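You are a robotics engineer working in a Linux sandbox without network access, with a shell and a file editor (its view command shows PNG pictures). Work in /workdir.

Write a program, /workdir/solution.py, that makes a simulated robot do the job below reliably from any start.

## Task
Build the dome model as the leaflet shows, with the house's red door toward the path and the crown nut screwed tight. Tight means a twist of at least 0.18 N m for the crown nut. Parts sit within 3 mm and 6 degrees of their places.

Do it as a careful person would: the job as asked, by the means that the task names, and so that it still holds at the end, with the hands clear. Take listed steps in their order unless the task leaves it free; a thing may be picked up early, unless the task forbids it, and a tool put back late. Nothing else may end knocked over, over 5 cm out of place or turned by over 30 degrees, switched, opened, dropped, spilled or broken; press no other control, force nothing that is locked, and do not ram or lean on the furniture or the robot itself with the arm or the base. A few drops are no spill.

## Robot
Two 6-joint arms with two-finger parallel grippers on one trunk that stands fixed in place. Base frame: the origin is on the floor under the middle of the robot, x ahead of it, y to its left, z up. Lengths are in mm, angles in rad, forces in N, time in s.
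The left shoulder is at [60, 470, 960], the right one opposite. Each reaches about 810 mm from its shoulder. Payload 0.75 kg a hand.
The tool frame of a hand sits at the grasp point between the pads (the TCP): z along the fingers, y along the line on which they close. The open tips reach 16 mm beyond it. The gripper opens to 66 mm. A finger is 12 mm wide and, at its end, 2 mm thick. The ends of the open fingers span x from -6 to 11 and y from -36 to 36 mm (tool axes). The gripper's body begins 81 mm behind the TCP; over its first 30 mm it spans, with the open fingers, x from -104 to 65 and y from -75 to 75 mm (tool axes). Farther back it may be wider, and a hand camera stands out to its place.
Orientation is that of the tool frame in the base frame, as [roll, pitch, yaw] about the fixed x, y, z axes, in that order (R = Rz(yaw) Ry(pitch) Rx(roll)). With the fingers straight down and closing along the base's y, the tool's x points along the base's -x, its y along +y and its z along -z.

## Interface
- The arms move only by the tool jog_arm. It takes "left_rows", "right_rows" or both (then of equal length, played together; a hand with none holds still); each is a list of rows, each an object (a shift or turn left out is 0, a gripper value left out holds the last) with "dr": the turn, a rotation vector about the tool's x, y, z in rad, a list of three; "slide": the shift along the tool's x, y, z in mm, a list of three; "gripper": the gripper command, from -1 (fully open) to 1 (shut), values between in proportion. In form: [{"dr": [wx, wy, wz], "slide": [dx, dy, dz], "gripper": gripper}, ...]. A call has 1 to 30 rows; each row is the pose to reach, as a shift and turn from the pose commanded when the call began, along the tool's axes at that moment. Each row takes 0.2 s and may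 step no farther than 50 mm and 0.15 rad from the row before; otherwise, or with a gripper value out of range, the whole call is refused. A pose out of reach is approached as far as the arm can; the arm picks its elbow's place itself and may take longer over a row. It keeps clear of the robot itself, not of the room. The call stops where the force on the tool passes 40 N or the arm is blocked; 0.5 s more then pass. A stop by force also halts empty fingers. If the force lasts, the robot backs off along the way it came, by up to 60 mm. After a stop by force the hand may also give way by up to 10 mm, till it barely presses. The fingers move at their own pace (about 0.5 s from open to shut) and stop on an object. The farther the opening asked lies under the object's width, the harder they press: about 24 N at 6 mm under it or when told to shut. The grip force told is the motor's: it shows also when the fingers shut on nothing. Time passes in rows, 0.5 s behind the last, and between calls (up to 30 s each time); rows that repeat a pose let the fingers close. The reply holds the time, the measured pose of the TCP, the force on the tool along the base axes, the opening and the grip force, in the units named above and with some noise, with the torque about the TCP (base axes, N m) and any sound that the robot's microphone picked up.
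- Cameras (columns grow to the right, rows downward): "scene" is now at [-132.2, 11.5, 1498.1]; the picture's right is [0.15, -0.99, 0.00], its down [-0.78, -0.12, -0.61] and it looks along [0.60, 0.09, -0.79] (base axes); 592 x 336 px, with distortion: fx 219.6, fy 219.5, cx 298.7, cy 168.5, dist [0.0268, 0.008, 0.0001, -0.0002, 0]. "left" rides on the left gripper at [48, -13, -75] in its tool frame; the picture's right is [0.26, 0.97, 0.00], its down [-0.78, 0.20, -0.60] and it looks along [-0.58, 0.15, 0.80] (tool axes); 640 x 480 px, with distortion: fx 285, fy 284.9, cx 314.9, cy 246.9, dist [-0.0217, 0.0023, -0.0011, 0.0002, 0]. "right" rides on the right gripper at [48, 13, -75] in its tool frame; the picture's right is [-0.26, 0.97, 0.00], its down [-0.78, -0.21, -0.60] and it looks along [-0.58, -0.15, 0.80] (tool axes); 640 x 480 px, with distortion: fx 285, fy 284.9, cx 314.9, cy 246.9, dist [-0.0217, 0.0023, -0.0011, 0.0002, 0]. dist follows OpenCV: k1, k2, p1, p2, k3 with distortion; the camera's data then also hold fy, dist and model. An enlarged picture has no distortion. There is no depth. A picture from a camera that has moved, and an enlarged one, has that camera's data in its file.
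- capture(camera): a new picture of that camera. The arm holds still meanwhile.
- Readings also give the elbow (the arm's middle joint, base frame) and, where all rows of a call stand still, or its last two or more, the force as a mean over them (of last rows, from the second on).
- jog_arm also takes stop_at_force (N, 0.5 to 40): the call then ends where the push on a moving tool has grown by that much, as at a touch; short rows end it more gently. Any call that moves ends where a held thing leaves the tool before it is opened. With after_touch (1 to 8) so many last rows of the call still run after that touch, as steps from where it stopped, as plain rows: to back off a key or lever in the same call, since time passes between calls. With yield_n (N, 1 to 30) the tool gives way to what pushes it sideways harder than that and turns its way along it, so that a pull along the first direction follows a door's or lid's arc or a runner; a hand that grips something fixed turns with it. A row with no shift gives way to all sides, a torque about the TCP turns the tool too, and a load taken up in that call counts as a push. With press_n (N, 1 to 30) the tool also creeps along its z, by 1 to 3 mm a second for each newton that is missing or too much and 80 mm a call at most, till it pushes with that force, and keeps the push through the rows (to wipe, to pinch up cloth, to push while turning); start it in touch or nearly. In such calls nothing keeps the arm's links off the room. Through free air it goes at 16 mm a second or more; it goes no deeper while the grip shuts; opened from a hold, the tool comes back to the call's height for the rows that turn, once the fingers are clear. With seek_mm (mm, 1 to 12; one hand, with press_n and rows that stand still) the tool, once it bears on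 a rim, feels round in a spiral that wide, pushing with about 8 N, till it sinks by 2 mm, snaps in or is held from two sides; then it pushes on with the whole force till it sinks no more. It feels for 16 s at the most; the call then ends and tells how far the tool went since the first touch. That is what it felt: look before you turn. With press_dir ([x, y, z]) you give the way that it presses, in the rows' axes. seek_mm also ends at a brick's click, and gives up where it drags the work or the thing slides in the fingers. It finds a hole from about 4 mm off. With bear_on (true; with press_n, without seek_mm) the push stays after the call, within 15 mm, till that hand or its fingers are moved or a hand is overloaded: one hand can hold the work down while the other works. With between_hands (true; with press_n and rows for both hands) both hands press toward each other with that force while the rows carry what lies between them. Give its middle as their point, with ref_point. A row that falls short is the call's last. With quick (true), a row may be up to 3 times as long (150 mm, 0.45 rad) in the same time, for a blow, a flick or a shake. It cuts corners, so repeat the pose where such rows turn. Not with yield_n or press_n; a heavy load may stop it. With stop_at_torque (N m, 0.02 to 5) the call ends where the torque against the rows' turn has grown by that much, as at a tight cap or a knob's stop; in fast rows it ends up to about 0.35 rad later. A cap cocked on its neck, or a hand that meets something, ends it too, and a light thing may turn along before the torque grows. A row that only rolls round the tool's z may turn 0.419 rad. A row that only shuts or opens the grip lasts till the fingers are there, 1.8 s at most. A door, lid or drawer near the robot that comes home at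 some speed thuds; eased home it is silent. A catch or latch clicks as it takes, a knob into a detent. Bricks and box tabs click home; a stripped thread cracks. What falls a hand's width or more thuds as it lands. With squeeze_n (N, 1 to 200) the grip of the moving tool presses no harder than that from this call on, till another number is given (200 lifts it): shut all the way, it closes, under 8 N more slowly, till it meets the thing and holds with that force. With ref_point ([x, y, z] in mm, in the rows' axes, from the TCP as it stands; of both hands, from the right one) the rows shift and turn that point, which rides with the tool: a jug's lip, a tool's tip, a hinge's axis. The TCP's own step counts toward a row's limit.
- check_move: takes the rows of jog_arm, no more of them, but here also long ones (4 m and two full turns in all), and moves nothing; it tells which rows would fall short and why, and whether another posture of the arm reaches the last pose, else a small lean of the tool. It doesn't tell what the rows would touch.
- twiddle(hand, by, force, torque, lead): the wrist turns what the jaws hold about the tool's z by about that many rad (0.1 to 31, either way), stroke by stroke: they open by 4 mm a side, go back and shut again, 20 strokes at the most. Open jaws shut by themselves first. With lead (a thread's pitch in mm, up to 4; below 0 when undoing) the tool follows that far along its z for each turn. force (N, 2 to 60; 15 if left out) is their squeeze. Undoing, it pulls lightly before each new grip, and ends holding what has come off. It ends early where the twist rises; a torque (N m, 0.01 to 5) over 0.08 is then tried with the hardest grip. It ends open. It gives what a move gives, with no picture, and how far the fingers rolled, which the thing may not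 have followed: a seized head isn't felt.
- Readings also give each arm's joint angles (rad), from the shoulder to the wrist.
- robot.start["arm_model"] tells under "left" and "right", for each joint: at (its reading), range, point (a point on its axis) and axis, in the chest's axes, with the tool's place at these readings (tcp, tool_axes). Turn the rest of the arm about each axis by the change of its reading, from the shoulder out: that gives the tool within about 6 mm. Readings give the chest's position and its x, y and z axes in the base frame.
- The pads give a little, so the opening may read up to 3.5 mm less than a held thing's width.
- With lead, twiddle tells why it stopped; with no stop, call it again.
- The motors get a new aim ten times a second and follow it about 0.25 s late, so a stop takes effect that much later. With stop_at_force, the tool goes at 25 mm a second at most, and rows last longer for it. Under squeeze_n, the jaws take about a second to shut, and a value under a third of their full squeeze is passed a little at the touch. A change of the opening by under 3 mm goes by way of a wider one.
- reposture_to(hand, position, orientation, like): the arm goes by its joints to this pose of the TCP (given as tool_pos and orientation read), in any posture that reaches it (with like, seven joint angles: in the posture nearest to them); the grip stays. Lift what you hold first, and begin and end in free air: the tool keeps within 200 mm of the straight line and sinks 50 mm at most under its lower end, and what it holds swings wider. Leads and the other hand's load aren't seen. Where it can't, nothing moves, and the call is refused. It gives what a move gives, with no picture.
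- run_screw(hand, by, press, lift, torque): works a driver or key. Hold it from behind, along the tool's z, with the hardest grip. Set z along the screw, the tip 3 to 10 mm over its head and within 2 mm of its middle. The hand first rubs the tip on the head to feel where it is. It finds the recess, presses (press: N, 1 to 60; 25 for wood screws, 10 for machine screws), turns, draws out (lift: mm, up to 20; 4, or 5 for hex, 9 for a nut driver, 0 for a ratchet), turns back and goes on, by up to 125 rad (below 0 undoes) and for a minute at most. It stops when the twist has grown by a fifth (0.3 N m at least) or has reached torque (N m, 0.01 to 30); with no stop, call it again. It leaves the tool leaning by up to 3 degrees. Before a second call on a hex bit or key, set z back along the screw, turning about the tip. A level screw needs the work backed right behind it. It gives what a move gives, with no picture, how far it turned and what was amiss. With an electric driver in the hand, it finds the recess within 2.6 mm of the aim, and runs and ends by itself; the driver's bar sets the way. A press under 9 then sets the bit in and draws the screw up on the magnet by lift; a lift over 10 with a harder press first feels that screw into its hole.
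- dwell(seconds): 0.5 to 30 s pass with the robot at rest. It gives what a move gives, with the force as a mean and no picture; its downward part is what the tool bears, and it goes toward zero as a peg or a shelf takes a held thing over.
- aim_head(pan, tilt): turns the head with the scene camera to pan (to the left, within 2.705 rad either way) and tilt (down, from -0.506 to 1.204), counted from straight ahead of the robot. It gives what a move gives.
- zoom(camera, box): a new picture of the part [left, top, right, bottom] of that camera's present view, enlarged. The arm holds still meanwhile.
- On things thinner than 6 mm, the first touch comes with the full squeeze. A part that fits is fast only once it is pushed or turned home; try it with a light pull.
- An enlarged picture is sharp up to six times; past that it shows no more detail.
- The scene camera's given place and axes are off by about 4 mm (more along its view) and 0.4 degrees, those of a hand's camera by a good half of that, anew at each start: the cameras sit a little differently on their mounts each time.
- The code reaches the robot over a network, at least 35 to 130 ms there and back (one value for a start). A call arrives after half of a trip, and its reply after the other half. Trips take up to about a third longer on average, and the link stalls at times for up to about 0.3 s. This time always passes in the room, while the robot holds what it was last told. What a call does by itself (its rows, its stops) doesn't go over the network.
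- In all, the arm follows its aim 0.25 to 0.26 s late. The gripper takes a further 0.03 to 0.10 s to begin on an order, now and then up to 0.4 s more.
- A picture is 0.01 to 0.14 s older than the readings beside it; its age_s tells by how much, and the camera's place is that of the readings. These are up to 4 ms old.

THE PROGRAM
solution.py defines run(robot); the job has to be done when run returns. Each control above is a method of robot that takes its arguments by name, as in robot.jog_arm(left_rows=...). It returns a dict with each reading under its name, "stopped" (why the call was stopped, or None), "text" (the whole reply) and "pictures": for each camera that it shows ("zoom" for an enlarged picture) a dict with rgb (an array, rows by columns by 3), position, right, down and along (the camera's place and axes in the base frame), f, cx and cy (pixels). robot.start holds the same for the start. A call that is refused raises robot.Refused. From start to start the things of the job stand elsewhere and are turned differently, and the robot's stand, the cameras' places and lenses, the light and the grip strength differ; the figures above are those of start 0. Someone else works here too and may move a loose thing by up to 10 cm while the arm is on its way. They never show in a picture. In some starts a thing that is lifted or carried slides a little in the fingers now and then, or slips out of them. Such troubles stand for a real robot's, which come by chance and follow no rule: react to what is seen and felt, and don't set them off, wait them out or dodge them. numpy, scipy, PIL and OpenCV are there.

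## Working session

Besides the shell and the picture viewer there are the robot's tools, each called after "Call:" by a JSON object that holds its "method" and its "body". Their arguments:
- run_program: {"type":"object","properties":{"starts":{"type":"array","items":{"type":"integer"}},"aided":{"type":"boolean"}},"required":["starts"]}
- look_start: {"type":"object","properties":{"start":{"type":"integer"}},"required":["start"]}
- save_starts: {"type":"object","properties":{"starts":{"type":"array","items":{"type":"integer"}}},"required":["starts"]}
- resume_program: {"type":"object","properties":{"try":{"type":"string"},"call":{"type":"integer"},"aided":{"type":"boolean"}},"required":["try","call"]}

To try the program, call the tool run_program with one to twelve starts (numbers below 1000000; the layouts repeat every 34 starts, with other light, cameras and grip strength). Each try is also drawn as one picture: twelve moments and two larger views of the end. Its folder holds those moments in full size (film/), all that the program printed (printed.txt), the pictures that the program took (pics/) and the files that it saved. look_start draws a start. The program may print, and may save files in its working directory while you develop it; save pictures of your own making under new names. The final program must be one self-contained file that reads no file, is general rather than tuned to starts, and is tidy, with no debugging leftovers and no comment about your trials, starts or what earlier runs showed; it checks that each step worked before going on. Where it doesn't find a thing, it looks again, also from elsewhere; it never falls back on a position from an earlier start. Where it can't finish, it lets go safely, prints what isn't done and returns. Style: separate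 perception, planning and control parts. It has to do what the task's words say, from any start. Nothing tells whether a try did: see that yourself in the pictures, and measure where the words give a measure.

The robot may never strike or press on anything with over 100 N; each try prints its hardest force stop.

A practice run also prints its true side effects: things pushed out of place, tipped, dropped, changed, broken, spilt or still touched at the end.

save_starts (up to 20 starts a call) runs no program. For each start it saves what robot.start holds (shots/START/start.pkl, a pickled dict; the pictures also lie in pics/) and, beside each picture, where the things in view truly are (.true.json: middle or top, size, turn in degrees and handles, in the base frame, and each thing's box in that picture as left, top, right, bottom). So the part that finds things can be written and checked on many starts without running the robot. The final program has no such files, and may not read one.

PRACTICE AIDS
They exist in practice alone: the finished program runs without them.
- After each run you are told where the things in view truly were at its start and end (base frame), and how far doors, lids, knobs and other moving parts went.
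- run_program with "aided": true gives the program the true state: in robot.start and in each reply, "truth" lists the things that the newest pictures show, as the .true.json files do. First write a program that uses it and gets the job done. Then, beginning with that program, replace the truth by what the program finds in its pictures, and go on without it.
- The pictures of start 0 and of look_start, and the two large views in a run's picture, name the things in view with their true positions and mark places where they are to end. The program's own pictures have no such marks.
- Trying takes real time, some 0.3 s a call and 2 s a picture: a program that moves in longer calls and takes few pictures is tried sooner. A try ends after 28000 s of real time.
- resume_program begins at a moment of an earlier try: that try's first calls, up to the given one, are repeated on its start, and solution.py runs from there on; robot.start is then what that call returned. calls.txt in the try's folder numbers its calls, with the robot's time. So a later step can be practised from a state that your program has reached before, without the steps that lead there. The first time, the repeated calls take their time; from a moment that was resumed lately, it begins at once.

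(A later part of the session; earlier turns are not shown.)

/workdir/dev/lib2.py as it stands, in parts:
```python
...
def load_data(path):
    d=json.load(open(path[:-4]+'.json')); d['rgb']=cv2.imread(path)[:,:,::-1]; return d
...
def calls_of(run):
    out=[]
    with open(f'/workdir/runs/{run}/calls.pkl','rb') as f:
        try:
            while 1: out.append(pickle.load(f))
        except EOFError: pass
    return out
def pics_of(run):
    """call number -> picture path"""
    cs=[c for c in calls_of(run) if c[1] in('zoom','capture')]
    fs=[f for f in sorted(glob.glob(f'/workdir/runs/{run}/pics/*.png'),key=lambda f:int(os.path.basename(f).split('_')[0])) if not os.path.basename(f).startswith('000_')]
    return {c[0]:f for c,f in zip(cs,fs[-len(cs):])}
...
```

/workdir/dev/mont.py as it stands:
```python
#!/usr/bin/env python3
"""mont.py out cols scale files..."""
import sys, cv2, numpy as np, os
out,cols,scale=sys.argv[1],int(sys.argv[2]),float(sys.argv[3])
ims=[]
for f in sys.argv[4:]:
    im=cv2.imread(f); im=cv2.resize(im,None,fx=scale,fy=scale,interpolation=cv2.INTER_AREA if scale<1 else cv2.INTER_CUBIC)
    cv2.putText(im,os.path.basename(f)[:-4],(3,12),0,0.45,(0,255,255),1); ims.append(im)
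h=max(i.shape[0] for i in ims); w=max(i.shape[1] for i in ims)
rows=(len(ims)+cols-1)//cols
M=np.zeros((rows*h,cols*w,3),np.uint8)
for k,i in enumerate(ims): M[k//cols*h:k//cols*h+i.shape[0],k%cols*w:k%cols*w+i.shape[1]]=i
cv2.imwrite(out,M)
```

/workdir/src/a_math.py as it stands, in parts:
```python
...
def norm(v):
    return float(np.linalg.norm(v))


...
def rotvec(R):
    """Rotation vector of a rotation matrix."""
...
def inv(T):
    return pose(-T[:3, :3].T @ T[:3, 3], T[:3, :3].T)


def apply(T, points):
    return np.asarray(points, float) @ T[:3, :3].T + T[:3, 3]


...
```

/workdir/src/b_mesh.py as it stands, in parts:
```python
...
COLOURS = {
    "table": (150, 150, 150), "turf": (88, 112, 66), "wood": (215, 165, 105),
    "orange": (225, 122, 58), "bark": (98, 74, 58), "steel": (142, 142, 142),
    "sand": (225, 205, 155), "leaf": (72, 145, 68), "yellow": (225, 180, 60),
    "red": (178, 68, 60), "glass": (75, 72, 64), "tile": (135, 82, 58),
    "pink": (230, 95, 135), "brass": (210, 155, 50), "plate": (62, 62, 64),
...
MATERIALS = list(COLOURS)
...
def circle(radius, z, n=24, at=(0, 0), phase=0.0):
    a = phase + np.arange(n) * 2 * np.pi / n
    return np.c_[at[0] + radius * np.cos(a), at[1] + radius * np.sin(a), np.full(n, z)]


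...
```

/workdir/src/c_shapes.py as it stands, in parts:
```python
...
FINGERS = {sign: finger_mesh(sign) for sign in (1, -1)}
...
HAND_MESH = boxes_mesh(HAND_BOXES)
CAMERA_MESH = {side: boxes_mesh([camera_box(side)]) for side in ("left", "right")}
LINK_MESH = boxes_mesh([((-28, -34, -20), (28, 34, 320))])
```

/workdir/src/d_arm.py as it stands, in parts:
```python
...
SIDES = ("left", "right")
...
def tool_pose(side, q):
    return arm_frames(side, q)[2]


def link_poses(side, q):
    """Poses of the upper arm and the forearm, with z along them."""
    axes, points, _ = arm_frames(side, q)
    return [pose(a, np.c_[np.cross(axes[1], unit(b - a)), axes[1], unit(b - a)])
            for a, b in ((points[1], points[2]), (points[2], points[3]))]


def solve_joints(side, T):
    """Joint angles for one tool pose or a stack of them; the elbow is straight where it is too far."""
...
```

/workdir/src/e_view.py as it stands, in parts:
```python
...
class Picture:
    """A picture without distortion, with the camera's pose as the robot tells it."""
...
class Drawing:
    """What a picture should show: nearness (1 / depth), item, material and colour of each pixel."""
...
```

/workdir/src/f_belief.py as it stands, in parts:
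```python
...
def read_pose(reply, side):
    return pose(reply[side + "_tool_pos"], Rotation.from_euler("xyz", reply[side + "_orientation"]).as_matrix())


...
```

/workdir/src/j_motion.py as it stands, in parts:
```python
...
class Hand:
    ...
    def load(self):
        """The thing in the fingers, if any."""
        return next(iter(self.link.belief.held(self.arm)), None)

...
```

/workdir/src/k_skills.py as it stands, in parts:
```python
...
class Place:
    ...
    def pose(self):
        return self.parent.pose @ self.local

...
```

```bash
cd /workdir/dev; cat > mount.py <<'E'
from lib2 import *
run=sys.argv[1]
cs=calls_of(run); pics=pics_of(run); last=None
for n,name,a,r,t in cs[:int(sys.argv[2])]:
    if 'left_width' in r: last=r; lastn=n; lname=name
    if name in('zoom','capture') and a['camera']!='scene':
        d=json.load(open(pics[n][:-4]+'.json')); s=a['camera']; T=read_pose(last,s)
        print(n,name,s,'after',lastn,lname,apply(inv(T),d['position']), 'base',np.array(d['position'])-apply(T,(48,13 if s=='right' else -13,-75)), 'keys' , [k for k in r if k!='text'])
E
python3 mount.py 019_start3 130 | grep left | cut -c1-170;  python3 mount.py 019_start3 130 | grep right | cut -c1-170
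```

```text
2 capture left after 1 dwell [ 46.643 -13.22  -75.493] base [ 1.368 -0.205  0.468] keys ['stopped', 'taken']
24 zoom left after 23 jog_arm [ 48.737 -11.962 -75.17 ] base [ 0.839 -0.718  0.655] keys ['stopped', '0.96 times; it has an f, cx and cy of its own']
27 zoom left after 25 jog_arm [ 48.662 -12.119 -75.142] base [ 0.748 -0.608  0.554] keys ['stopped', '4.36 times; it has an f, cx and cy of its own']
36 zoom left after 34 jog_arm [ 48.531 -12.209 -75.014] base [ 0.611 -0.61   0.404] keys ['stopped', '4.42 times; it has an f, cx and cy of its own']
40 zoom left after 38 jog_arm [ 48.531 -12.209 -75.014] base [ 0.611 -0.61   0.404] keys ['stopped', '2.70 times; it has an f, cx and cy of its own']
58 zoom left after 57 jog_arm [ 48.559 -11.86  -75.241] base [ 0.528 -0.867  0.8  ] keys ['stopped', '0.96 times; it has an f, cx and cy of its own']
61 zoom left after 59 jog_arm [ 48.556 -11.946 -75.293] base [ 0.528 -0.767  0.8  ] keys ['stopped', '4.37 times; it has an f, cx and cy of its own']
69 zoom left after 67 jog_arm [ 48.666 -12.213 -74.931] base [ 0.641 -0.728  0.355] keys ['stopped', '4.31 times; it has an f, cx and cy of its own']
77 zoom left after 75 jog_arm [ 48.667 -12.162 -75.017] base [ 0.641 -0.728  0.455] keys ['stopped', '4.46 times; it has an f, cx and cy of its own']
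81 zoom left after 79 jog_arm [ 48.563 -12.296 -74.982] base [ 0.541 -0.628  0.355] keys ['stopped', '2.74 times; it has an f, cx and cy of its own']
84 zoom left after 83 jog_arm [ 46.903 -12.399 -74.509] base [ 1.327 -0.2   -0.079] keys ['stopped', '0.96 times; it has an f, cx and cy of its own']
87 zoom left after 86 jog_arm [ 46.554 -12.353 -74.9  ] base [ 1.505 -0.322  0.39 ] keys ['stopped', '1.22 times; it has an f, cx and cy of its own']
91 zoom left after 90 jog_arm [ 46.906 -12.59  -74.879] base [ 1.103 -0.31   0.262] keys ['stopped', '0.96 times; it has an f, cx and cy of its own']
95 zoom left after 94 jog_arm [ 46.847 -12.255 -75.138] base [ 1.217 -0.377  0.528] keys ['stopped', '0.96 times; it has an f, cx and cy of its own']
101 zoom left after 100 jog_arm [ 46.76  -11.945 -74.891] base [ 1.577 -0.256  0.328] keys ['stopped', '0.96 times; it has an f, cx and cy of its own']
115 zoom left after 114 jog_arm [ 46.816 -12.387 -74.839] base [ 1.258 -0.386  0.267] keys ['stopped', '0.96 times; it has an f, cx and cy of its own']
118 zoom left after 116 jog_arm [ 46.666 -12.342 -74.926] base [ 1.387 -0.376  0.393] keys ['stopped', '4.39 times; it has an f, cx and cy of its own']
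127 zoom left after 125 jog_arm [ 46.699 -12.176 -74.678] base [ 1.505 -0.441  0.13 ] keys ['stopped', '4.42 times; it has an f, cx and cy of its own']
3 capture right after 1 dwell [ 47.509  12.143 -75.501] base [ 0.5   -0.848  0.507] keys ['stopped', 'taken']
10 zoom right after 9 jog_arm [ 47.877  12.94  -75.755] base [-0.017 -0.583  0.499] keys ['stopped', '0.96 times; it has an f, cx and cy of its own']
13 zoom right after 12 jog_arm [ 47.77   12.902 -75.544] base [-0.09  -0.526  0.272] keys ['stopped', '1.21 times; it has an f, cx and cy of its own']
17 zoom right after 16 jog_arm [ 47.623  12.995 -75.571] base [ 0.008 -0.652  0.206] keys ['stopped', '0.96 times; it has an f, cx and cy of its own']
21 zoom right after 20 jog_arm [ 48.13   12.756 -75.376] base [-0.146  0.226  0.382] keys ['stopped', '0.96 times; it has an f, cx and cy of its own']
26 zoom right after 25 jog_arm [ 47.943  12.961 -75.227] base [-0.187  0.031  0.142] keys ['stopped', '0.96 times; it has an f, cx and cy of its own']
35 zoom right after 34 jog_arm [ 48.146  13.107 -75.44 ] base [-0.167 -0.131  0.426] keys ['stopped', '0.96 times; it has an f, cx and cy of its own']
39 zoom right after 38 jog_arm [ 48.288  13.011 -75.225] base [ 0.078 -0.029  0.356] keys ['stopped', '1.81 times; it has an f, cx and cy of its own']
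43 zoom right after 42 jog_arm [ 47.659  12.414 -75.531] base [ 0.759 -0.267  0.308] keys ['stopped', '0.96 times; it has an f, cx and cy of its own']
46 zoom right after 45 jog_arm [ 47.979  12.44  -75.305] base [ 0.41  -0.419  0.25 ] keys ['stopped', '1.19 times; it has an f, cx and cy of its own']
50 zoom right after 49 jog_arm [ 47.738  12.459 -75.323] base [ 0.595 -0.295  0.157] keys ['stopped', '0.96 times; it has an f, cx and cy of its own']
55 zoom right after 54 jog_arm [ 47.098  13.367 -73.859] base [-0.195 -0.301 -1.457] keys ['stopped', '0.96 times; it has an f, cx and cy of its own']
60 zoom right after 59 jog_arm [ 48.091  13.01  -75.177] base [-0.009 -0.017  0.198] keys ['stopped', '0.96 times; it has an f, cx and cy of its own']
68 zoom right after 67 jog_arm [ 48.116  12.818 -75.417] base [-0.109  0.16   0.428] keys ['stopped', '0.96 times; it has an f, cx and cy of its own']
76 zoom right after 75 jog_arm [ 48.016  12.892 -75.36 ] base [-0.168  0.092  0.324] keys ['stopped', '0.96 times; it has an f, cx and cy of its own']
80 zoom right after 79 jog_arm [ 47.708  12.968 -75.185] base [-0.346  0.029  0.017] keys ['stopped', '1.69 times; it has an f, cx and cy of its own']
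104 zoom right after 103 jog_arm [ 47.141  12.307 -75.364] base [ 0.804 -0.01   0.84 ] keys ['stopped', '0.96 times; it has an f, cx and cy of its own']
107 zoom right after 106 jog_arm [ 47.656  12.065 -75.116] base [ 0.897 -0.325  0.31 ] keys ['stopped', '1.20 times; it has an f, cx and cy of its own']
111 zoom right after 110 jog_arm [ 47.258  12.023 -75.532] base [ 0.949 -0.328  0.883] keys ['stopped', '0.96 times; it has an f, cx and cy of its own']
113 zoom right after 112 jog_arm [ 47.731  12.138 -75.439] base [ 0.646 -0.57   0.516] keys ['stopped', '0.96 times; it has an f, cx and cy of its own']
117 zoom right after 116 jog_arm [ 47.58   12.609 -75.59 ] base [ 0.267 -0.3    0.718] keys ['stopped', '0.96 times; it has an f, cx and cy of its own']
126 zoom right after 125 jog_arm [ 47.366  12.292 -75.491] base [ 0.672 -0.247  0.794] keys ['stopped', '0.96 times; it has an f, cx and cy of its own']
130 zoom right after 129 jog_arm [ 47.628  12.302 -75.623] base [ 0.526 -0.474  0.715] keys ['stopped', '1.77 times; it has an f, cx and cy of its own']
```

```bash
cd /workdir/dev; cat > mount2.py <<'E'
from lib2 import *
run=sys.argv[1]
cs=calls_of(run); pics=pics_of(run); last=None
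for s in SIDES:
  for n,name,a,r,t in cs[:int(sys.argv[2])]:
    if 'left_width' in r: last=r; lastn=n; lname=name
    if name in('zoom','capture') and a['camera']==s:
        d=json.load(open(pics[n][:-4]+'.json')); T=read_pose(last,s)
        q=np.array(last[s+'_joint angles']); q=q[[0,1,3,4,5,6]]
        qi=solve_joints(s,T)
        if n<4: print(last[s+'_joint angles'],qi,d)
        F=tool_pose(s,q)
        print(n,s,'read-FK',T[:3,3]-F[:3,3],'cam-FK',np.array(d['position'])-apply(F,(48,13 if s=='right' else -13,-75)),'rot',rotvec(F[:3,:3].T@T[:3,:3])*1000)
E
python3 mount2.py 019_start3 130 | cut -c1-400
```

```text
[-0.777, 0.031, 0.0, 1.59, -0.002, 1.55, -0.773] [0.777 0.031 1.59  0.001 1.549 0.773] {'position': [273.6, 712.6, 1119.9], 'right': [-0.2609, 0.9653, -0.0126], 'down': [0.7874, 0.2203, 0.5757], 'along': [0.5585, 0.1403, -0.8175], 'f': 285.0, 'cx': 314.9, 'cy': 246.9, 'fy': 284.9, 'dist': [-0.0217, 0.0023, -0.0011, 0.0002, 0], 'model': 'radial', 'age_s': 0.044}
2 left read-FK [  0.36  508.998  -0.142] cam-FK [  1.724 511.357   0.762] rot [38.859 -1.446 -7.306]
24 left read-FK [  -0.166 -763.357   -0.051] cam-FK [  -1.975 -676.005  -13.102] rot [-1111.706    -0.435  -199.142]
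27 left read-FK [  -0.449 -764.052   -0.029] cam-FK [  -2.34  -676.531  -13.129] rot [-1112.52     -0.16   -199.118]
36 left read-FK [  -0.187 -766.008   -0.046] cam-FK [  -2.192 -678.367  -13.397] rot [-1114.52     -1.888  -199.108]
40 left read-FK [  -0.064 -766.394   -0.423] cam-FK [  -2.123 -678.617  -13.67 ] rot [-1116.22     -0.854  -199.495]
58 left read-FK [   0.136 -762.374    0.287] cam-FK [   1.324 -688.742  -12.363] rot [-1084.993     1.23     63.793]
61 left read-FK [  -0.031 -762.71     0.41 ] cam-FK [   1.293 -688.876  -12.296] rot [-1085.782    -0.421    62.786]
69 left read-FK [  -0.295 -764.442   -0.278] cam-FK [   1.212 -690.233  -13.405] rot [-1090.557    -0.961    62.564]
77 left read-FK [  -0.018 -764.798    0.444] cam-FK [   1.365 -690.66   -12.526] rot [-1089.562     0.864    62.567]
81 left read-FK [  -0.635 -765.234   -0.533] cam-FK [   0.909 -690.822  -13.715] rot [-1091.345    -2.611    61.553]
84 left read-FK [  -0.004 -529.774   -0.475] cam-FK [ -13.684 -453.124   -1.646] rot [ 329.029    0.862 1194.025]
87 left read-FK [   0.049 -538.888    0.079] cam-FK [ -13.82  -461.678   -0.806] rot [ 321.622   -0.398 1226.157]
91 left read-FK [   0.288 -546.215    0.358] cam-FK [ -13.915 -469.115   -0.757] rot [ 323.63     0.612 1219.471]
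95 left read-FK [  -0.423 -709.504   -0.25 ] cam-FK [ -19.566 -604.365   -0.986] rot [ 508.776   -1.185 1732.719]
101 left read-FK [  -0.177 -670.157    0.444] cam-FK [ -18.5   -567.613   -0.336] rot [ 490.345   -1.724 1672.386]
115 left read-FK [   0.428 -829.515    0.664] cam-FK [ -17.529 -678.394   11.813] rot [1647.076   -1.344 1204.993]
118 left read-FK [   0.225 -830.839   -0.524] cam-FK [ -17.611 -679.491   11.016] rot [1656.104   -1.168 1199.526]
127 left read-FK [   0.071 -832.212   -0.128] cam-FK [ -17.772 -680.935   11.142] rot [1658.511    1.404 1195.981]
[0.927, 0.386, 0.0, 1.237, 0.002, 1.536, 0.923] [ 0.928  0.385  1.239 -0.     1.535  0.924] {'position': [291.5, -85.7, 1076.1], 'right': [0.2507, 0.968, -0.0155], 'down': [0.783, -0.1934, 0.5913], 'along': [0.5693, -0.1604, -0.8063], 'f': 285.0, 'cx': 314.9, 'cy': 246.9, 'fy': 284.9, 'dist': [-0.0217, 0.0023, -0.0011, 0.0002, 0], 'model': 'radial', 'age_s': 0.023}
3 right read-FK [-0.028 -0.241  0.116] cam-FK [ 0.316 -1.01   0.512] rot [ 0.914 -2.093  0.271]
10 right read-FK [-0.098  0.097 -0.366] cam-FK [ 0.04  -0.494  0.107] rot [1.549 0.281 0.786]
13 right read-FK [-0.022 -0.033  0.267] cam-FK [-0.1   -0.537  0.54 ] rot [-1.091 -0.574  1.965]
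17 right read-FK [-0.218 -0.375 -0.474] cam-FK [-0.187 -1.124 -0.282] rot [-1.195  0.727  2.297]
21 right read-FK [ 0.127  0.225 -0.27 ] cam-FK [-0.034  0.311  0.083] rot [1.109 0.153 1.184]
26 right read-FK [0.168 0.271 0.59 ] cam-FK [-0.013  0.141  0.703] rot [ 1.242 -0.095  1.428]
35 right read-FK [-0.374  0.919  0.646] cam-FK [-0.543  0.531  1.02 ] rot [2.187 0.025 1.979]
39 right read-FK [0.621 0.085 0.172] cam-FK [ 0.688 -0.072  0.501] rot [1.353 0.198 0.573]
43 right read-FK [-0.07  -0.331 -0.14 ] cam-FK [ 0.518 -0.607  0.145] rot [ 0.516 -1.811  0.667]
46 right read-FK [-0.228  0.438  0.012] cam-FK [0.215 0.03  0.266] rot [ 0.357  0.497 -0.692]
50 right read-FK [ 0.167 -0.355 -0.05 ] cam-FK [ 0.659 -0.588  0.088] rot [ 1.256 -0.627  0.198]
55 right read-FK [ 0.124 -0.168 -0.223] cam-FK [ 0.003 -0.443 -1.678] rot [-0.392 -0.873  0.096]
60 right read-FK [-0.042  0.263  0.458] cam-FK [0.016 0.115 0.628] rot [ 1.033 -0.815  1.16 ]
68 right read-FK [ 0.407 -0.174  0.65 ] cam-FK [ 0.454 -0.234  1.028] rot [ 1.286 -1.979  2.621]
76 right read-FK [0.337 0.054 0.076] cam-FK [0.237 0.169 0.4  ] rot [-0.89  -0.947  0.936]
80 right read-FK [ 0.344 -0.71  -0.531] cam-FK [ 0.163 -0.532 -0.494] rot [-2.578 -2.172  0.94 ]
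104 right read-FK [ 0.136  0.136 -0.495] cam-FK [0.969 0.049 0.198] rot [-1.008 -1.837  0.219]
107 right read-FK [0.355 0.066 0.544] cam-FK [ 1.161 -0.218  0.761] rot [ 0.806 -1.086  0.787]
111 right read-FK [-0.48   0.142  0.045] cam-FK [ 0.446 -0.208  0.806] rot [ 0.22  -1.37  -0.189]
113 right read-FK [ 0.353 -0.089  0.266] cam-FK [ 0.903 -0.584  0.74 ] rot [ 0.528 -0.576  1.728]
117 right read-FK [ 0.418 -0.294  0.124] cam-FK [ 0.619 -0.58   0.703] rot [-0.431 -1.865  2.006]
126 right read-FK [-0.144  0.516  0.168] cam-FK [0.525 0.239 0.859] rot [-0.562 -1.325  0.625]
130 right read-FK [0.106 0.235 0.068] cam-FK [ 0.634 -0.281  0.661] rot [-0.533 -1.521  0.37 ]
```

```bash
cd /workdir/dev; cat > mount3.py <<'E'
from lib2 import *
for run in sys.argv[1:]:
 cs=calls_of(run); pics=pics_of(run); last=None
 for s in SIDES:
  A=[];b=[];N=[]
  for n,name,a,r,t in cs:
    if 'left_width' in r: last=r; lastn=n; lname=name
    if name in('zoom','capture') and a['camera']==s:
        d=json.load(open(pics[n][:-4]+'.json')); T=read_pose(last,s)
        A.append(np.c_[np.eye(3),T[:3,:3]]); b.append(np.array(d['position'])-T[:3,3]); N.append(n)
  A=np.concatenate(A); b=np.concatenate(b); w=np.ones(len(b))
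  for _ in range(8):
    x=np.linalg.lstsq(A*w[:,None],b*w,rcond=None)[0]; r=b-A@x; w=1/np.sqrt(1+(r/0.2)**2)
  r=r.reshape(-1,3)
  print(run,s,x,'med',np.median(np.abs(r),0),'n',len(r),'big',[(N[i],r[i].round(1).tolist()) for i in np.flatnonzero(np.linalg.norm(r,axis=1)>0.7)][:8])
E
python3 mount3.py 019_start3 019_start8 019_start9 019_start13 | cut -c1-400; grep -h "chest" /workdir/runs/019_start3/calls.txt | head -2; python3 - <<'E'
import pickle
for s in (3,8,9,13):
    st=pickle.load(open(f'/workdir/shots/{s}/start.pkl','rb')); print(s,st['chest position'],st['chest axes'])
E
```

```text
019_start3 left [  0.893  -0.401   0.335  47.759 -12.649 -75.019] med [0.11  0.1   0.109] n 64 big []
019_start3 right [  0.282  -0.313   0.485  47.61   12.638 -75.032] med [0.124 0.12  0.103] n 58 big [(55, [-0.1, -0.4, -1.8]), (240, [0.8, -0.6, 0.5]), (278, [0.1, 0.7, -0.2])]
019_start8 left [ -0.181  -0.716   0.113  47.644 -12.637 -75.072] med [0.076 0.098 0.096] n 35 big [(130, [-0.1, 0.2, -0.7])]
019_start8 right [ -0.193  -0.275   0.293  47.689  12.682 -75.081] med [0.121 0.118 0.1  ] n 25 big [(25, [-0.2, 0.0, -0.8])]
019_start9 left [  0.358  -0.637   0.239  47.733 -12.621 -74.995] med [0.078 0.108 0.057] n 85 big [(314, [0.1, 0.1, -0.7]), (417, [0.2, 0.1, 0.9])]
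019_start9 right [  0.065  -0.337   0.3    47.76   12.578 -75.063] med [0.087 0.123 0.088] n 79 big [(50, [0.0, -0.3, -1.4])]
019_start13 left [  0.685  -0.189   0.127  47.701 -12.66  -75.141] med [0.139 0.082 0.094] n 46 big []
019_start13 right [  0.28   -0.181   0.347  47.743  12.589 -75.002] med [0.108 0.169 0.097] n 39 big [(13, [-0.3, -0.6, -0.2])]
3 [-0.1, -0.1, 959.9] [[1.0, 0.0, 0.0], [0.0, 1.0, 0.0], [0.0, 0.0, 1.0]]
8 [0.2, 0.0, 959.9] [[1.0, -0.0002, 0.0], [0.0002, 1.0, 0.0], [0.0, 0.0, 1.0]]
9 [0.0, -0.1, 960.0] [[1.0, -0.0002, 0.0], [0.0002, 1.0, 0.0], [0.0, 0.0, 1.0]]
13 [-0.1, -0.0, 960.1] [[1.0, -0.0002, 0.0], [0.0002, 1.0, 0.0], [0.0, 0.0, 1.0]]
```

```bash
cd /workdir; python3 dev/mont.py /tmp/m.png 2 1.2 runs/019_start8/ov_0155.jpg runs/019_start8/ov_0148.jpg runs/019_start8/ov_0147.jpg runs/019_start8/ov_0132.jpg
```

```text
(no output)
```

View /tmp/m.png

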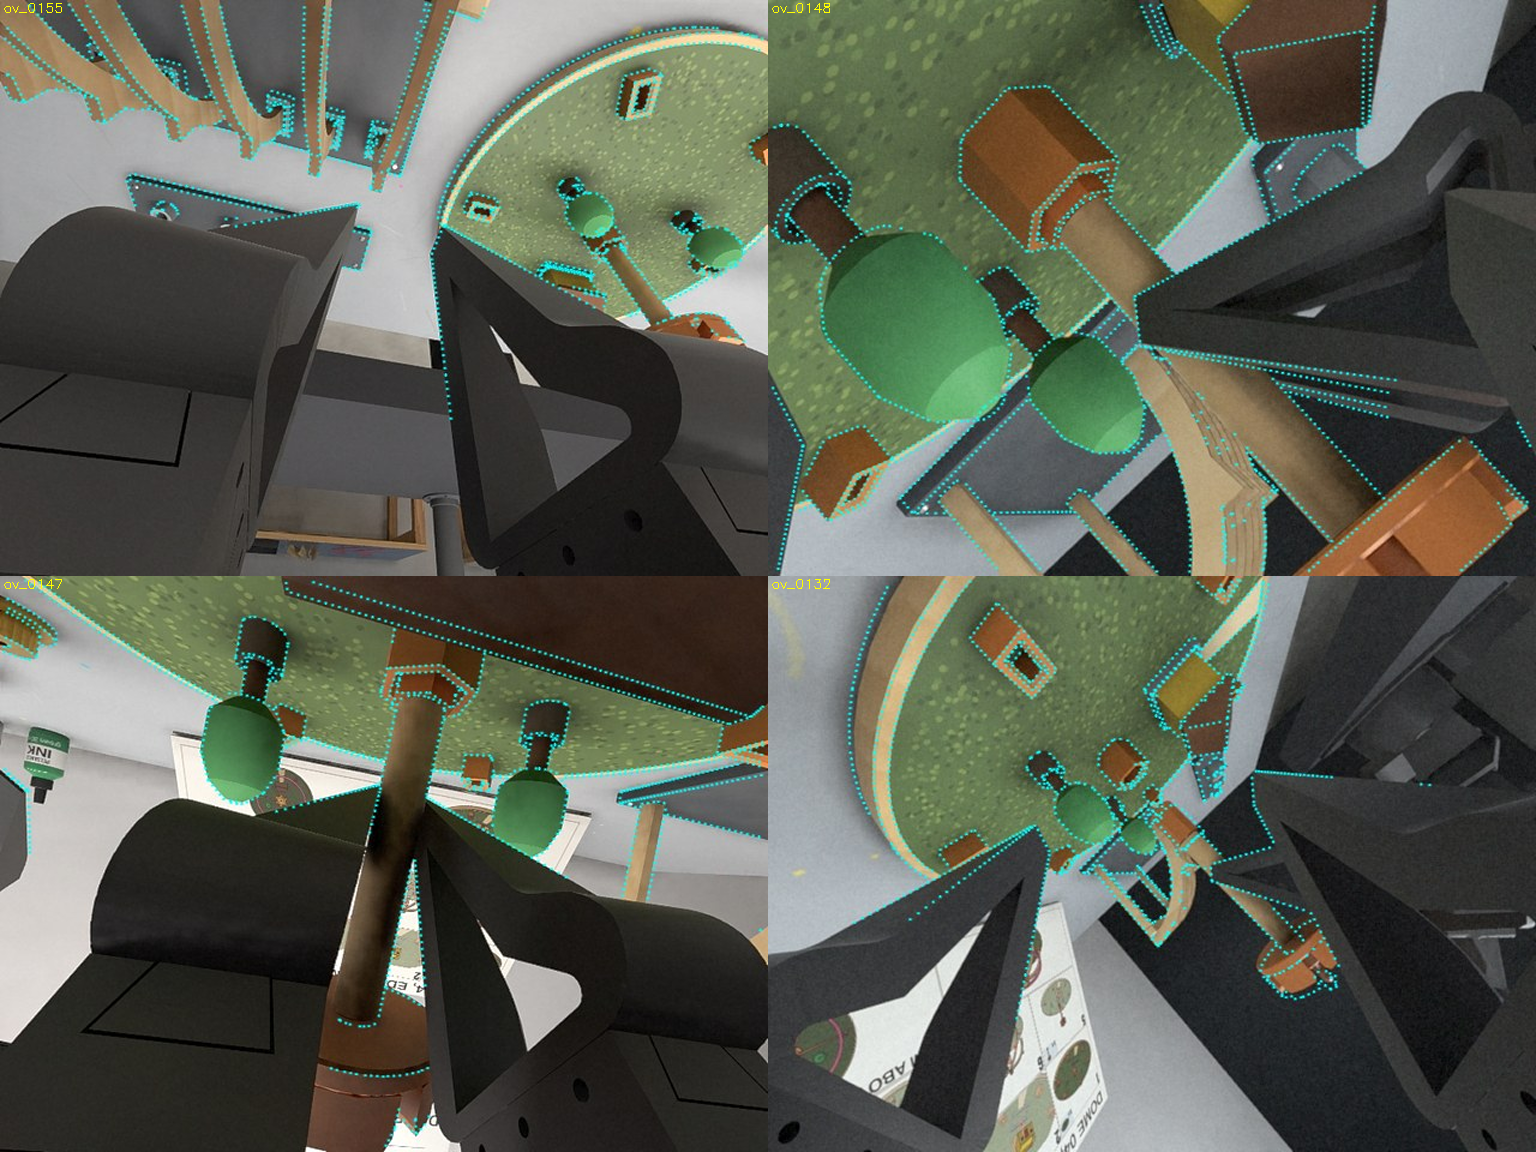

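```bash
cd /workdir; grep -n "look" runs/019_start9/printed.txt | tail -42 | cut -c1-190; grep -n "look" runs/019_start3/printed.txt | tail -8 | cut -c1-190
```

```text
282:   [324] look left: base:0.56/172 rib:0.38/141 cam [ 0.33 -0.75  1.07 -0.19  0.01  0.04]
283:   [327] look right: base:0.59/303 rack:0.45/179 rib:0.52/69 mast:0.52/57 roof:0.74/39 rib:0.62/38 house:0.56/24 tree:0.47/23 tree:0.49/12 cam [-1.04  0.02 -0.02 -0.15 -0.03 -0.14]
284:   [329] look left: base:0.57/160 rib:0.37/129 mast:0.36/65 cam [ 0.7  -1.18  0.    0.02 -0.04  0.07]
285:   [330] look right: base:0.64/246 rib:0.52/98 cam [ 0.21 -0.07 -0.7   0.06 -0.03 -0.04]
289:   [335] look left: base:0.55/158 rib:0.33/108 mast:0.36/66 cam [ 0.84 -1.32  0.08  0.04 -0.05  0.02]
290:   [336] look right: base:0.66/244 rib:0.56/95 cam [ 0.49 -0.2  -0.26  0.01 -0.03  0.  ]
296:   [342] look left: base:0.63/214 rib:0.23/118 mast:0.20/25 cam [ 0.9  -1.08 -0.33  0.02 -0.09  0.07]
297:   [343] look right: base:0.64/213 rib:0.59/82 cam [ 0.11 -0.15  0.03  0.02 -0.03 -0.02]
301:   [346] look left: base:0.62/176 rib:0.21/113 mast:0.28/35 cam [ 0.9  -1.14 -0.17  0.01 -0.1   0.07]
302:   [347] look right: base:0.63/216 rib:0.52/79 cam [ 0.19 -0.28  0.06  0.01 -0.01 -0.01]
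306:   [350] look left: base:0.61/178 rib:0.23/112 mast:0.34/41 cam [ 0.68 -1.1  -0.26  0.03 -0.04  0.03]
307:   [351] look right: base:0.64/218 rib:0.55/77 cam [ 0.11 -0.06 -0.34  0.01 -0.01 -0.01]
311:   [354] look left: base:0.61/170 rib:0.25/114 mast:0.21/32 cam [ 0.87 -1.39  0.02  0.01 -0.03  0.04]
312:   [355] look right: base:0.64/214 rib:0.54/76 cam [ 0.18 -0.12 -0.26  0.02 -0.01 -0.01]
314:   [357] look left: base:0.59/172 rib:0.40/135 mast:0.32/71 cam [ 0.58 -1.26 -0.12  0.04 -0.   -0.02]
315:   [358] look right: base:0.65/248 rib:0.54/90 cam [ 0.08 -0.21 -0.33  0.02  0.03 -0.04]
323:   [366] look left: base:0.58/180 rib:0.23/122 mast:0.21/29 cam [ 1.04 -1.18  0.09  0.02 -0.08  0.07]
324:   [367] look right: base:0.65/208 rib:0.54/76 cam [-0.03 -0.2   0.13 -0.   -0.02 -0.01]
328:   [370] look left: base:0.61/156 rib:0.27/119 mast:0.31/33 cam [ 0.84 -1.13  0.22 -0.   -0.04  0.04]
329:   [371] look right: base:0.65/215 rib:0.54/74 cam [-0.02 -0.19  0.09  0.   -0.01 -0.  ]
333:   [374] look left: base:0.58/155 rib:0.34/131 mast:0.30/32 cam [ 0.78 -1.01  0.24 -0.   -0.    0.  ]
334:   [375] look right: base:0.65/213 rib:0.53/73 cam [ 0.01 -0.19  0.1  -0.   -0.01 -0.  ]
338:   [378] look left: base:0.60/170 rib:0.39/132 mast:0.23/27 cam [ 0.78 -0.98  0.08  0.02  0.02 -0.02]
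339:   [379] look right: base:0.65/210 rib:0.47/79 cam [-0.07 -0.2   0.18 -0.01 -0.01 -0.02]
341:   [381] look left: base:0.58/215 rib:0.55/140 mast:0.30/69 cam [ 0.75 -1.32 -0.19  0.04 -0.01  0.01]
342:   [382] look right: base:0.65/238 rib:0.54/82 cam [ 0.19 -0.21 -0.01  0.04  0.02  0.02]
350:   [390] look left: base:0.60/199 rib:0.53/122 mast:0.37/48 cam [ 0.36 -1.16  0.25  0.   -0.01  0.01]
351:   [391] look right: base:0.65/216 rib:0.53/64 cam [-0.02 -0.12 -0.11 -0.01 -0.02 -0.01]
355:   [394] look left: base:0.59/198 rib:0.52/119 mast:0.38/36 cam [ 0.68 -1.11  0.07  0.01  0.03 -0.01]
356:   [395] look right: base:0.65/216 rib:0.48/60 cam [ 0.01 -0.1  -0.21 -0.   -0.01 -0.  ]
360:   [398] look left: base:0.58/209 rib:0.53/118 mast:0.33/36 cam [ 0.44 -0.94  0.11  0.01  0.02 -0.02]
361:   [399] look right: base:0.66/219 rib:0.50/60 cam [-0.03 -0.1  -0.16 -0.01 -0.01 -0.01]
365:   [402] look left: base:0.59/209 rib:0.53/123 mast:0.28/34 cam [ 0.85 -0.88  0.25  0.02  0.01 -0.01]
366:   [403] look right: base:0.66/225 rib:0.50/60 cam [ 0.12 -0.11 -0.13 -0.01 -0.    0.  ]
368:   [406] look left: base:0.51/278 mast:0.34/95 rib:0.11/83 cam [ 0.61 -0.64 -0.16 -0.    0.    0.  ]
369:   [407] look right: base:0.55/294 mast:0.46/101 rib:0.10/86 cam [ 0.11 -0.12 -0.02 -0.02  0.02  0.01]
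374:   [410] look left: rack:0.60/322 base:0.52/100 rib:0.62/84 rib:0.62/83 rib:0.48/79 rib:0.68/67 rib:0.17/17 cam [ 0.31 -0.2   1.15  0.09  0.03 -0.02]
375:   [413] look left: rib:0.41/89 cam [-0.29 -0.08 -0.2  -0.02 -0.03 -0.03]
378:   [417] look left: rib:0.39/75 cam [ 0.1   0.77 -0.34  0.01  0.01  0.01]
381:   [419] look left: rib:0.23/81 cam [-0.06 -0.33  0.18 -0.    0.   -0.  ]
382:   [420] look left: rib:0.09/64 cam [-0.  0. -0. -0. -0. -0.]
383:   [425] look right: base:0.60/306 rack:0.62/242 hoop:0.78/160 mast:0.47/54 rib:0.28/45 roof:0.46/23 tree:0.58/21 tree:0.61/22 house:0.23/18 nut:0.64/14 cam [ 0.95  0.32  0.54 -0.05 -0.0
278:   [315] look right: base:0.71/224 rib:0.66/121 mast:0.47/89 cam [ 1.33 -0.47  0.11 -0.08 -0.06  0.07]
279:   [316] look left: base:0.63/260 rib:0.63/119 mast:0.33/75 cam [ 1.9  -1.1   0.31 -0.03 -0.02 -0.01]
283:   [319] look right: base:0.71/237 rib:0.65/115 mast:0.21/97 cam [ 0.83 -1.1   0.08  0.   -0.01  0.  ]
284:   [320] look left: base:0.65/266 rib:0.65/126 mast:0.31/73 cam [ 1.96 -1.3   0.13  0.01 -0.02  0.02]
286:   [323] look right: base:0.62/287 mast:0.51/119 rib:0.65/118 cam [ 1.06 -0.83  0.07 -0.04  0.01 -0.02]
287:   [324] look left: base:0.64/248 mast:0.51/109 rib:0.62/104 cam [ 1.83 -1.29  0.24 -0.    0.02 -0.05]
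292:   [327] look left: rack:0.62/277 base:0.69/102 rib:0.47/81 rib:0.68/78 rib:0.60/76 rib:0.66/71 rib:0.69/63 cam [ 0.02  0.1   0.44 -0.02  0.02 -0.29]
293:   [330] look left: rib:0.33/82 cam [ 0.54 -0.04  0.43 -0.    0.    0.  ]
```

```bash
cd /workdir; python3 dev/mont.py /tmp/m.png 3 0.9 runs/019_start9/ov_0{346,406,407,413,417,419,425}.jpg runs/019_start3/ov_0{330,319}.jpg
```

```text
(no output)
```

View /tmp/m.png

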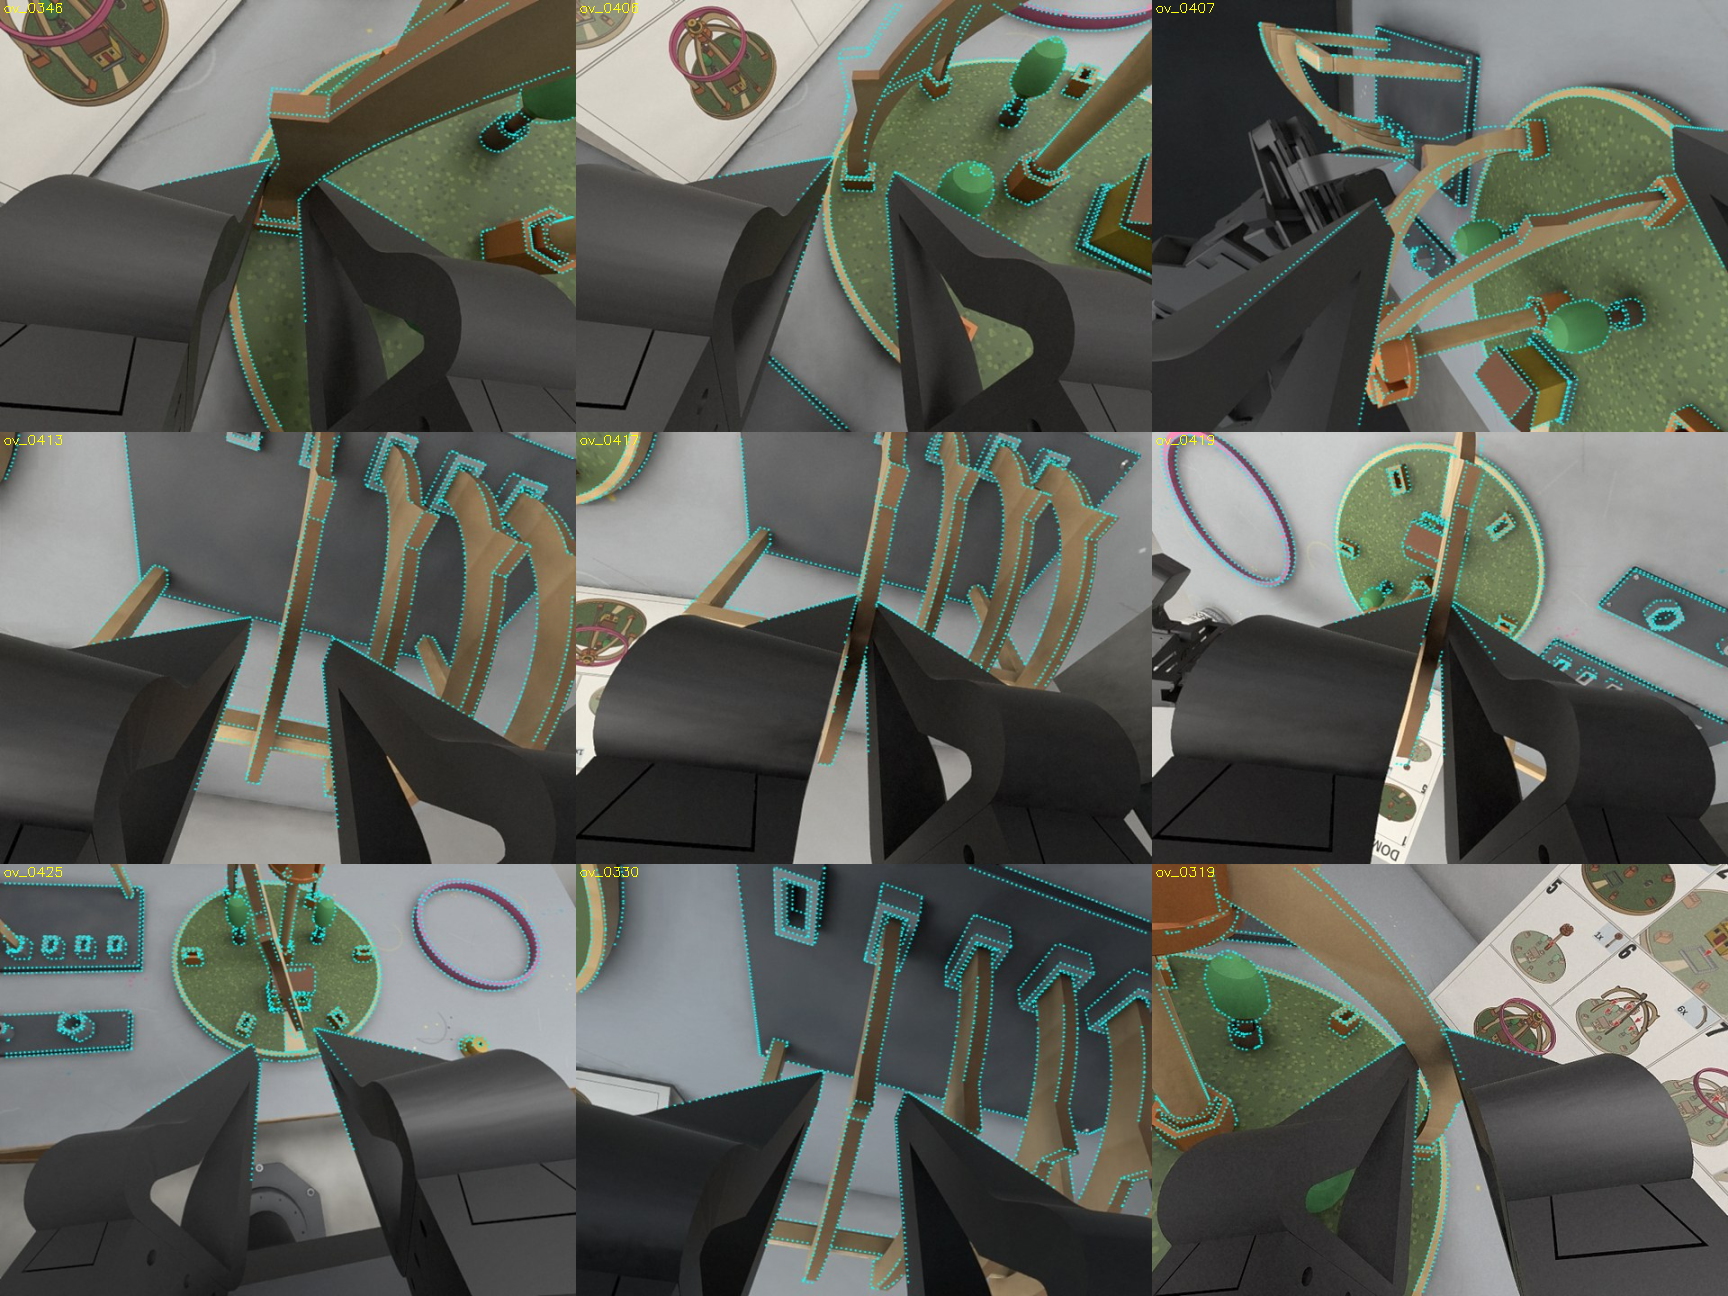

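```bash
cd /workdir/dev; cat >> lib2.py <<'E'
SHAPES={s.name:s for s in list(globals().values()) if isinstance(s,Shape)}
def looks_of(run):
    out=[]
    with open(f'/workdir/runs/{run}/looks.pkl','rb') as f:
        try:
            while 1: out.append(pickle.load(f))
        except EOFError: pass
    return out
def items_of(look):
    n,name,cam,things,arms=look
    items=[(SHAPES[s].mesh,T) for s,T,q in things]
    for side,(q,w) in arms.items():
        T=tool_pose(side,q)
        items+=[(FINGERS[k],T@pose((0,k*w/2,0))) for k in(1,-1)]+[(HAND_MESH,T)]+([(CAMERA_MESH[side],T)] if side!=name else [])+[(LINK_MESH,l) for l in link_poses(side,q)]
    return items
E
cat > cstat.py <<'E'
from lib2 import *
B=np.array([[1,0,-1],[-.5,1,-.5]])
data={}
for run in ['019_start3','019_start8','019_start9','019_start13']:
    pics=pics_of(run)
    for lk in looks_of(run)[::2]:
        pic=Picture(load_data(pics[lk[0]])); items=items_of(lk); dr=Drawing(pic,lk[2],items)
        mat=dr.material[dr.face].astype(np.uint8); ok=cv2.morphologyEx(mat,cv2.MORPH_GRADIENT,np.ones((7,7)))==0
        for m in np.unique(mat):
            px=pic.smooth[ok&(mat==m)]
            if len(px)>30: data.setdefault((run,lk[1],MATERIALS[m]),[]).append(px[np.random.choice(len(px),min(len(px),300))])
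pickle.dump(data,open('/tmp/cstat.pkl','wb'))
E
python3 cstat.py; cat > cstat2.py <<'E'
from lib2 import *
B=np.array([[1,0,-1],[-.5,1,-.5]])
data=pickle.load(open('/tmp/cstat.pkl','rb')); allm={}
OFF=float(sys.argv[1])
for run in ['019_start3','019_start8','019_start9','019_start13']:
  for cam in ('left','right','scene'):
    t=np.concatenate(data[run,cam,'table']); t=t[t.mean(1)>80]; g=np.median(t,0); gain=g.mean()/g
    print(run,cam,g.round(),'per pic sd',np.std([np.median(np.log(p+OFF)@B.T,0) for p in data[run,cam,'table']],0))
    for m in MATERIALS:
        if (run,cam,m) in data: allm.setdefault(m,[]).append(np.concatenate(data[run,cam,m])*gain)
im=np.full((900,1100,3),255,np.uint8)
for m,v in allm.items():
    c=np.concatenate(v); L=np.log(c+OFF); ch=L@B.T
    print('%7s'%m,len(c),np.median(c,0).round(),'L',np.percentile(c.mean(1),[5,50,95]).round(),'a',np.percentile(ch[:,0],[5,25,50,75,95]).round(2),'b',np.percentile(ch[:,1],[5,25,50,75,95]).round(2),'model',(np.log(np.array(COLOURS[m])*.8+OFF)@B.T).round(2))
    for k in np.random.choice(len(c),1200): cv2.circle(im,(int(200+ch[k,0]*600),int(450-ch[k,1]*600)),2,[int(x) for x in np.clip(c[k,::-1],0,255)],-1)
cv2.imwrite('/tmp/c.png',im)
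E
python3 cstat2.py 12
```

```text
019_start3 left [140. 150. 156.] per pic sd [0.025 0.001]
019_start3 right [131. 132. 133.] per pic sd [0.013 0.003]
019_start3 scene [140. 144. 141.] per pic sd [0. 0.]
019_start8 left [172. 171. 169.] per pic sd [0.015 0.001]
019_start8 right [135. 143. 147.] per pic sd [0.008 0.002]
019_start8 scene [163. 163. 162.] per pic sd [0. 0.]
019_start9 left [157. 158. 156.] per pic sd [0.025 0.001]
019_start9 right [134. 136. 135.] per pic sd [0.037 0.003]
019_start9 scene [145. 139. 139.] per pic sd [0. 0.]
019_start13 left [158. 151. 144.] per pic sd [0.014 0.002]
019_start13 right [145. 136. 129.] per pic sd [0.019 0.002]
019_start13 scene [161. 153. 145.] per pic sd [0. 0.]
  table 64200 [141. 141. 141.] L [ 49. 141. 199.] a [-0.04 -0.02 -0.    0.04  0.16] b [-0.01 -0.01 -0.    0.    0.03] model [0. 0.]
   turf 58878 [75. 87. 55.] L [47. 72. 99.] a [0.18 0.23 0.26 0.29 0.34] b [0.19 0.23 0.27 0.29 0.31] model [0.24 0.33]
   wood 60778 [127.  98.  67.] L [ 39.  97. 174.] a [0.45 0.52 0.56 0.62 0.67] b [0.01 0.05 0.07 0.08 0.1 ] model [0.65 0.08]
 orange 58739 [92. 49. 21.] L [ 19.  54. 127.] a [0.84 1.06 1.14 1.21 1.38] b [-0.08 -0.01  0.03  0.06  0.12] model [1.19 0.03]
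   bark 45248 [32. 24. 16.] L [10. 24. 58.] a [0.3  0.35 0.39 0.52 0.66] b [-0.05 -0.01  0.01  0.04  0.07] model [ 0.44 -0.02]
  steel 33921 [59. 59. 59.] L [ 24.  59. 130.] a [-0.05 -0.03 -0.01  0.02  0.09] b [-0.02 -0.01 -0.    0.    0.05] model [0. 0.]
   sand 14447 [189. 165. 127.] L [102. 160. 202.] a [0.34 0.37 0.38 0.4  0.42] b [0.05 0.05 0.06 0.06 0.07] model [0.34 0.09]
   leaf 46671 [45. 89. 48.] L [ 27.  61. 100.] a [-0.09 -0.07 -0.05 -0.02  0.05] b [0.49 0.54 0.55 0.56 0.58] model [0.05 0.63]
 yellow 20886 [100.  79.  26.] L [ 29.  68. 148.] a [0.84 0.96 1.08 1.15 1.25] b [0.23 0.3  0.35 0.38 0.42] model [1.16 0.37]
   tile 23186 [94. 61. 43.] L [22. 66. 90.] a [0.51 0.61 0.66 0.7  0.74] b [-0.06 -0.05 -0.05 -0.04 -0.  ] model [ 0.72 -0.08]
   pink 20817 [96. 43. 60.] L [ 37.  66. 167.] a [0.31 0.37 0.4  0.43 0.46] b [-0.55 -0.5  -0.46 -0.44 -0.35] model [ 0.49 -0.56]
  brass 4137 [109.  79.  32.] L [ 42.  73. 208.] a [0.56 0.86 1.   1.14 1.49] b [0.15 0.2  0.23 0.26 0.35] model [1.24 0.34]
  plate 36550 [54. 55. 57.] L [29. 55. 76.] a [-0.08 -0.06 -0.04 -0.02  0.  ] b [-0.02 -0.01 -0.01 -0.    0.01] model [-0.03 -0.01]
  robot 59546 [31. 30. 29.] L [ 10.  30. 156.] a [-0.02  0.01  0.04  0.08  0.17] b [-0.02 -0.01 -0.    0.01  0.05] model [0. 0.]
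 finger 63389 [31. 30. 28.] L [11. 30. 60.] a [-0.01  0.03  0.06  0.11  0.24] b [-0.02 -0.01  0.01  0.03  0.11] model [0. 0.]
    red 1955 [75. 28. 23.] L [36. 42. 65.] a [0.6  0.86 0.91 0.96 1.02] b [-0.41 -0.38 -0.32 -0.29 -0.16] model [ 0.95 -0.37]
  glass 1144 [24. 24. 17.] L [17. 21. 36.] a [0.12 0.14 0.17 0.23 0.3 ] b [0.04 0.07 0.09 0.1  0.14] model [0.13 0.03]
```

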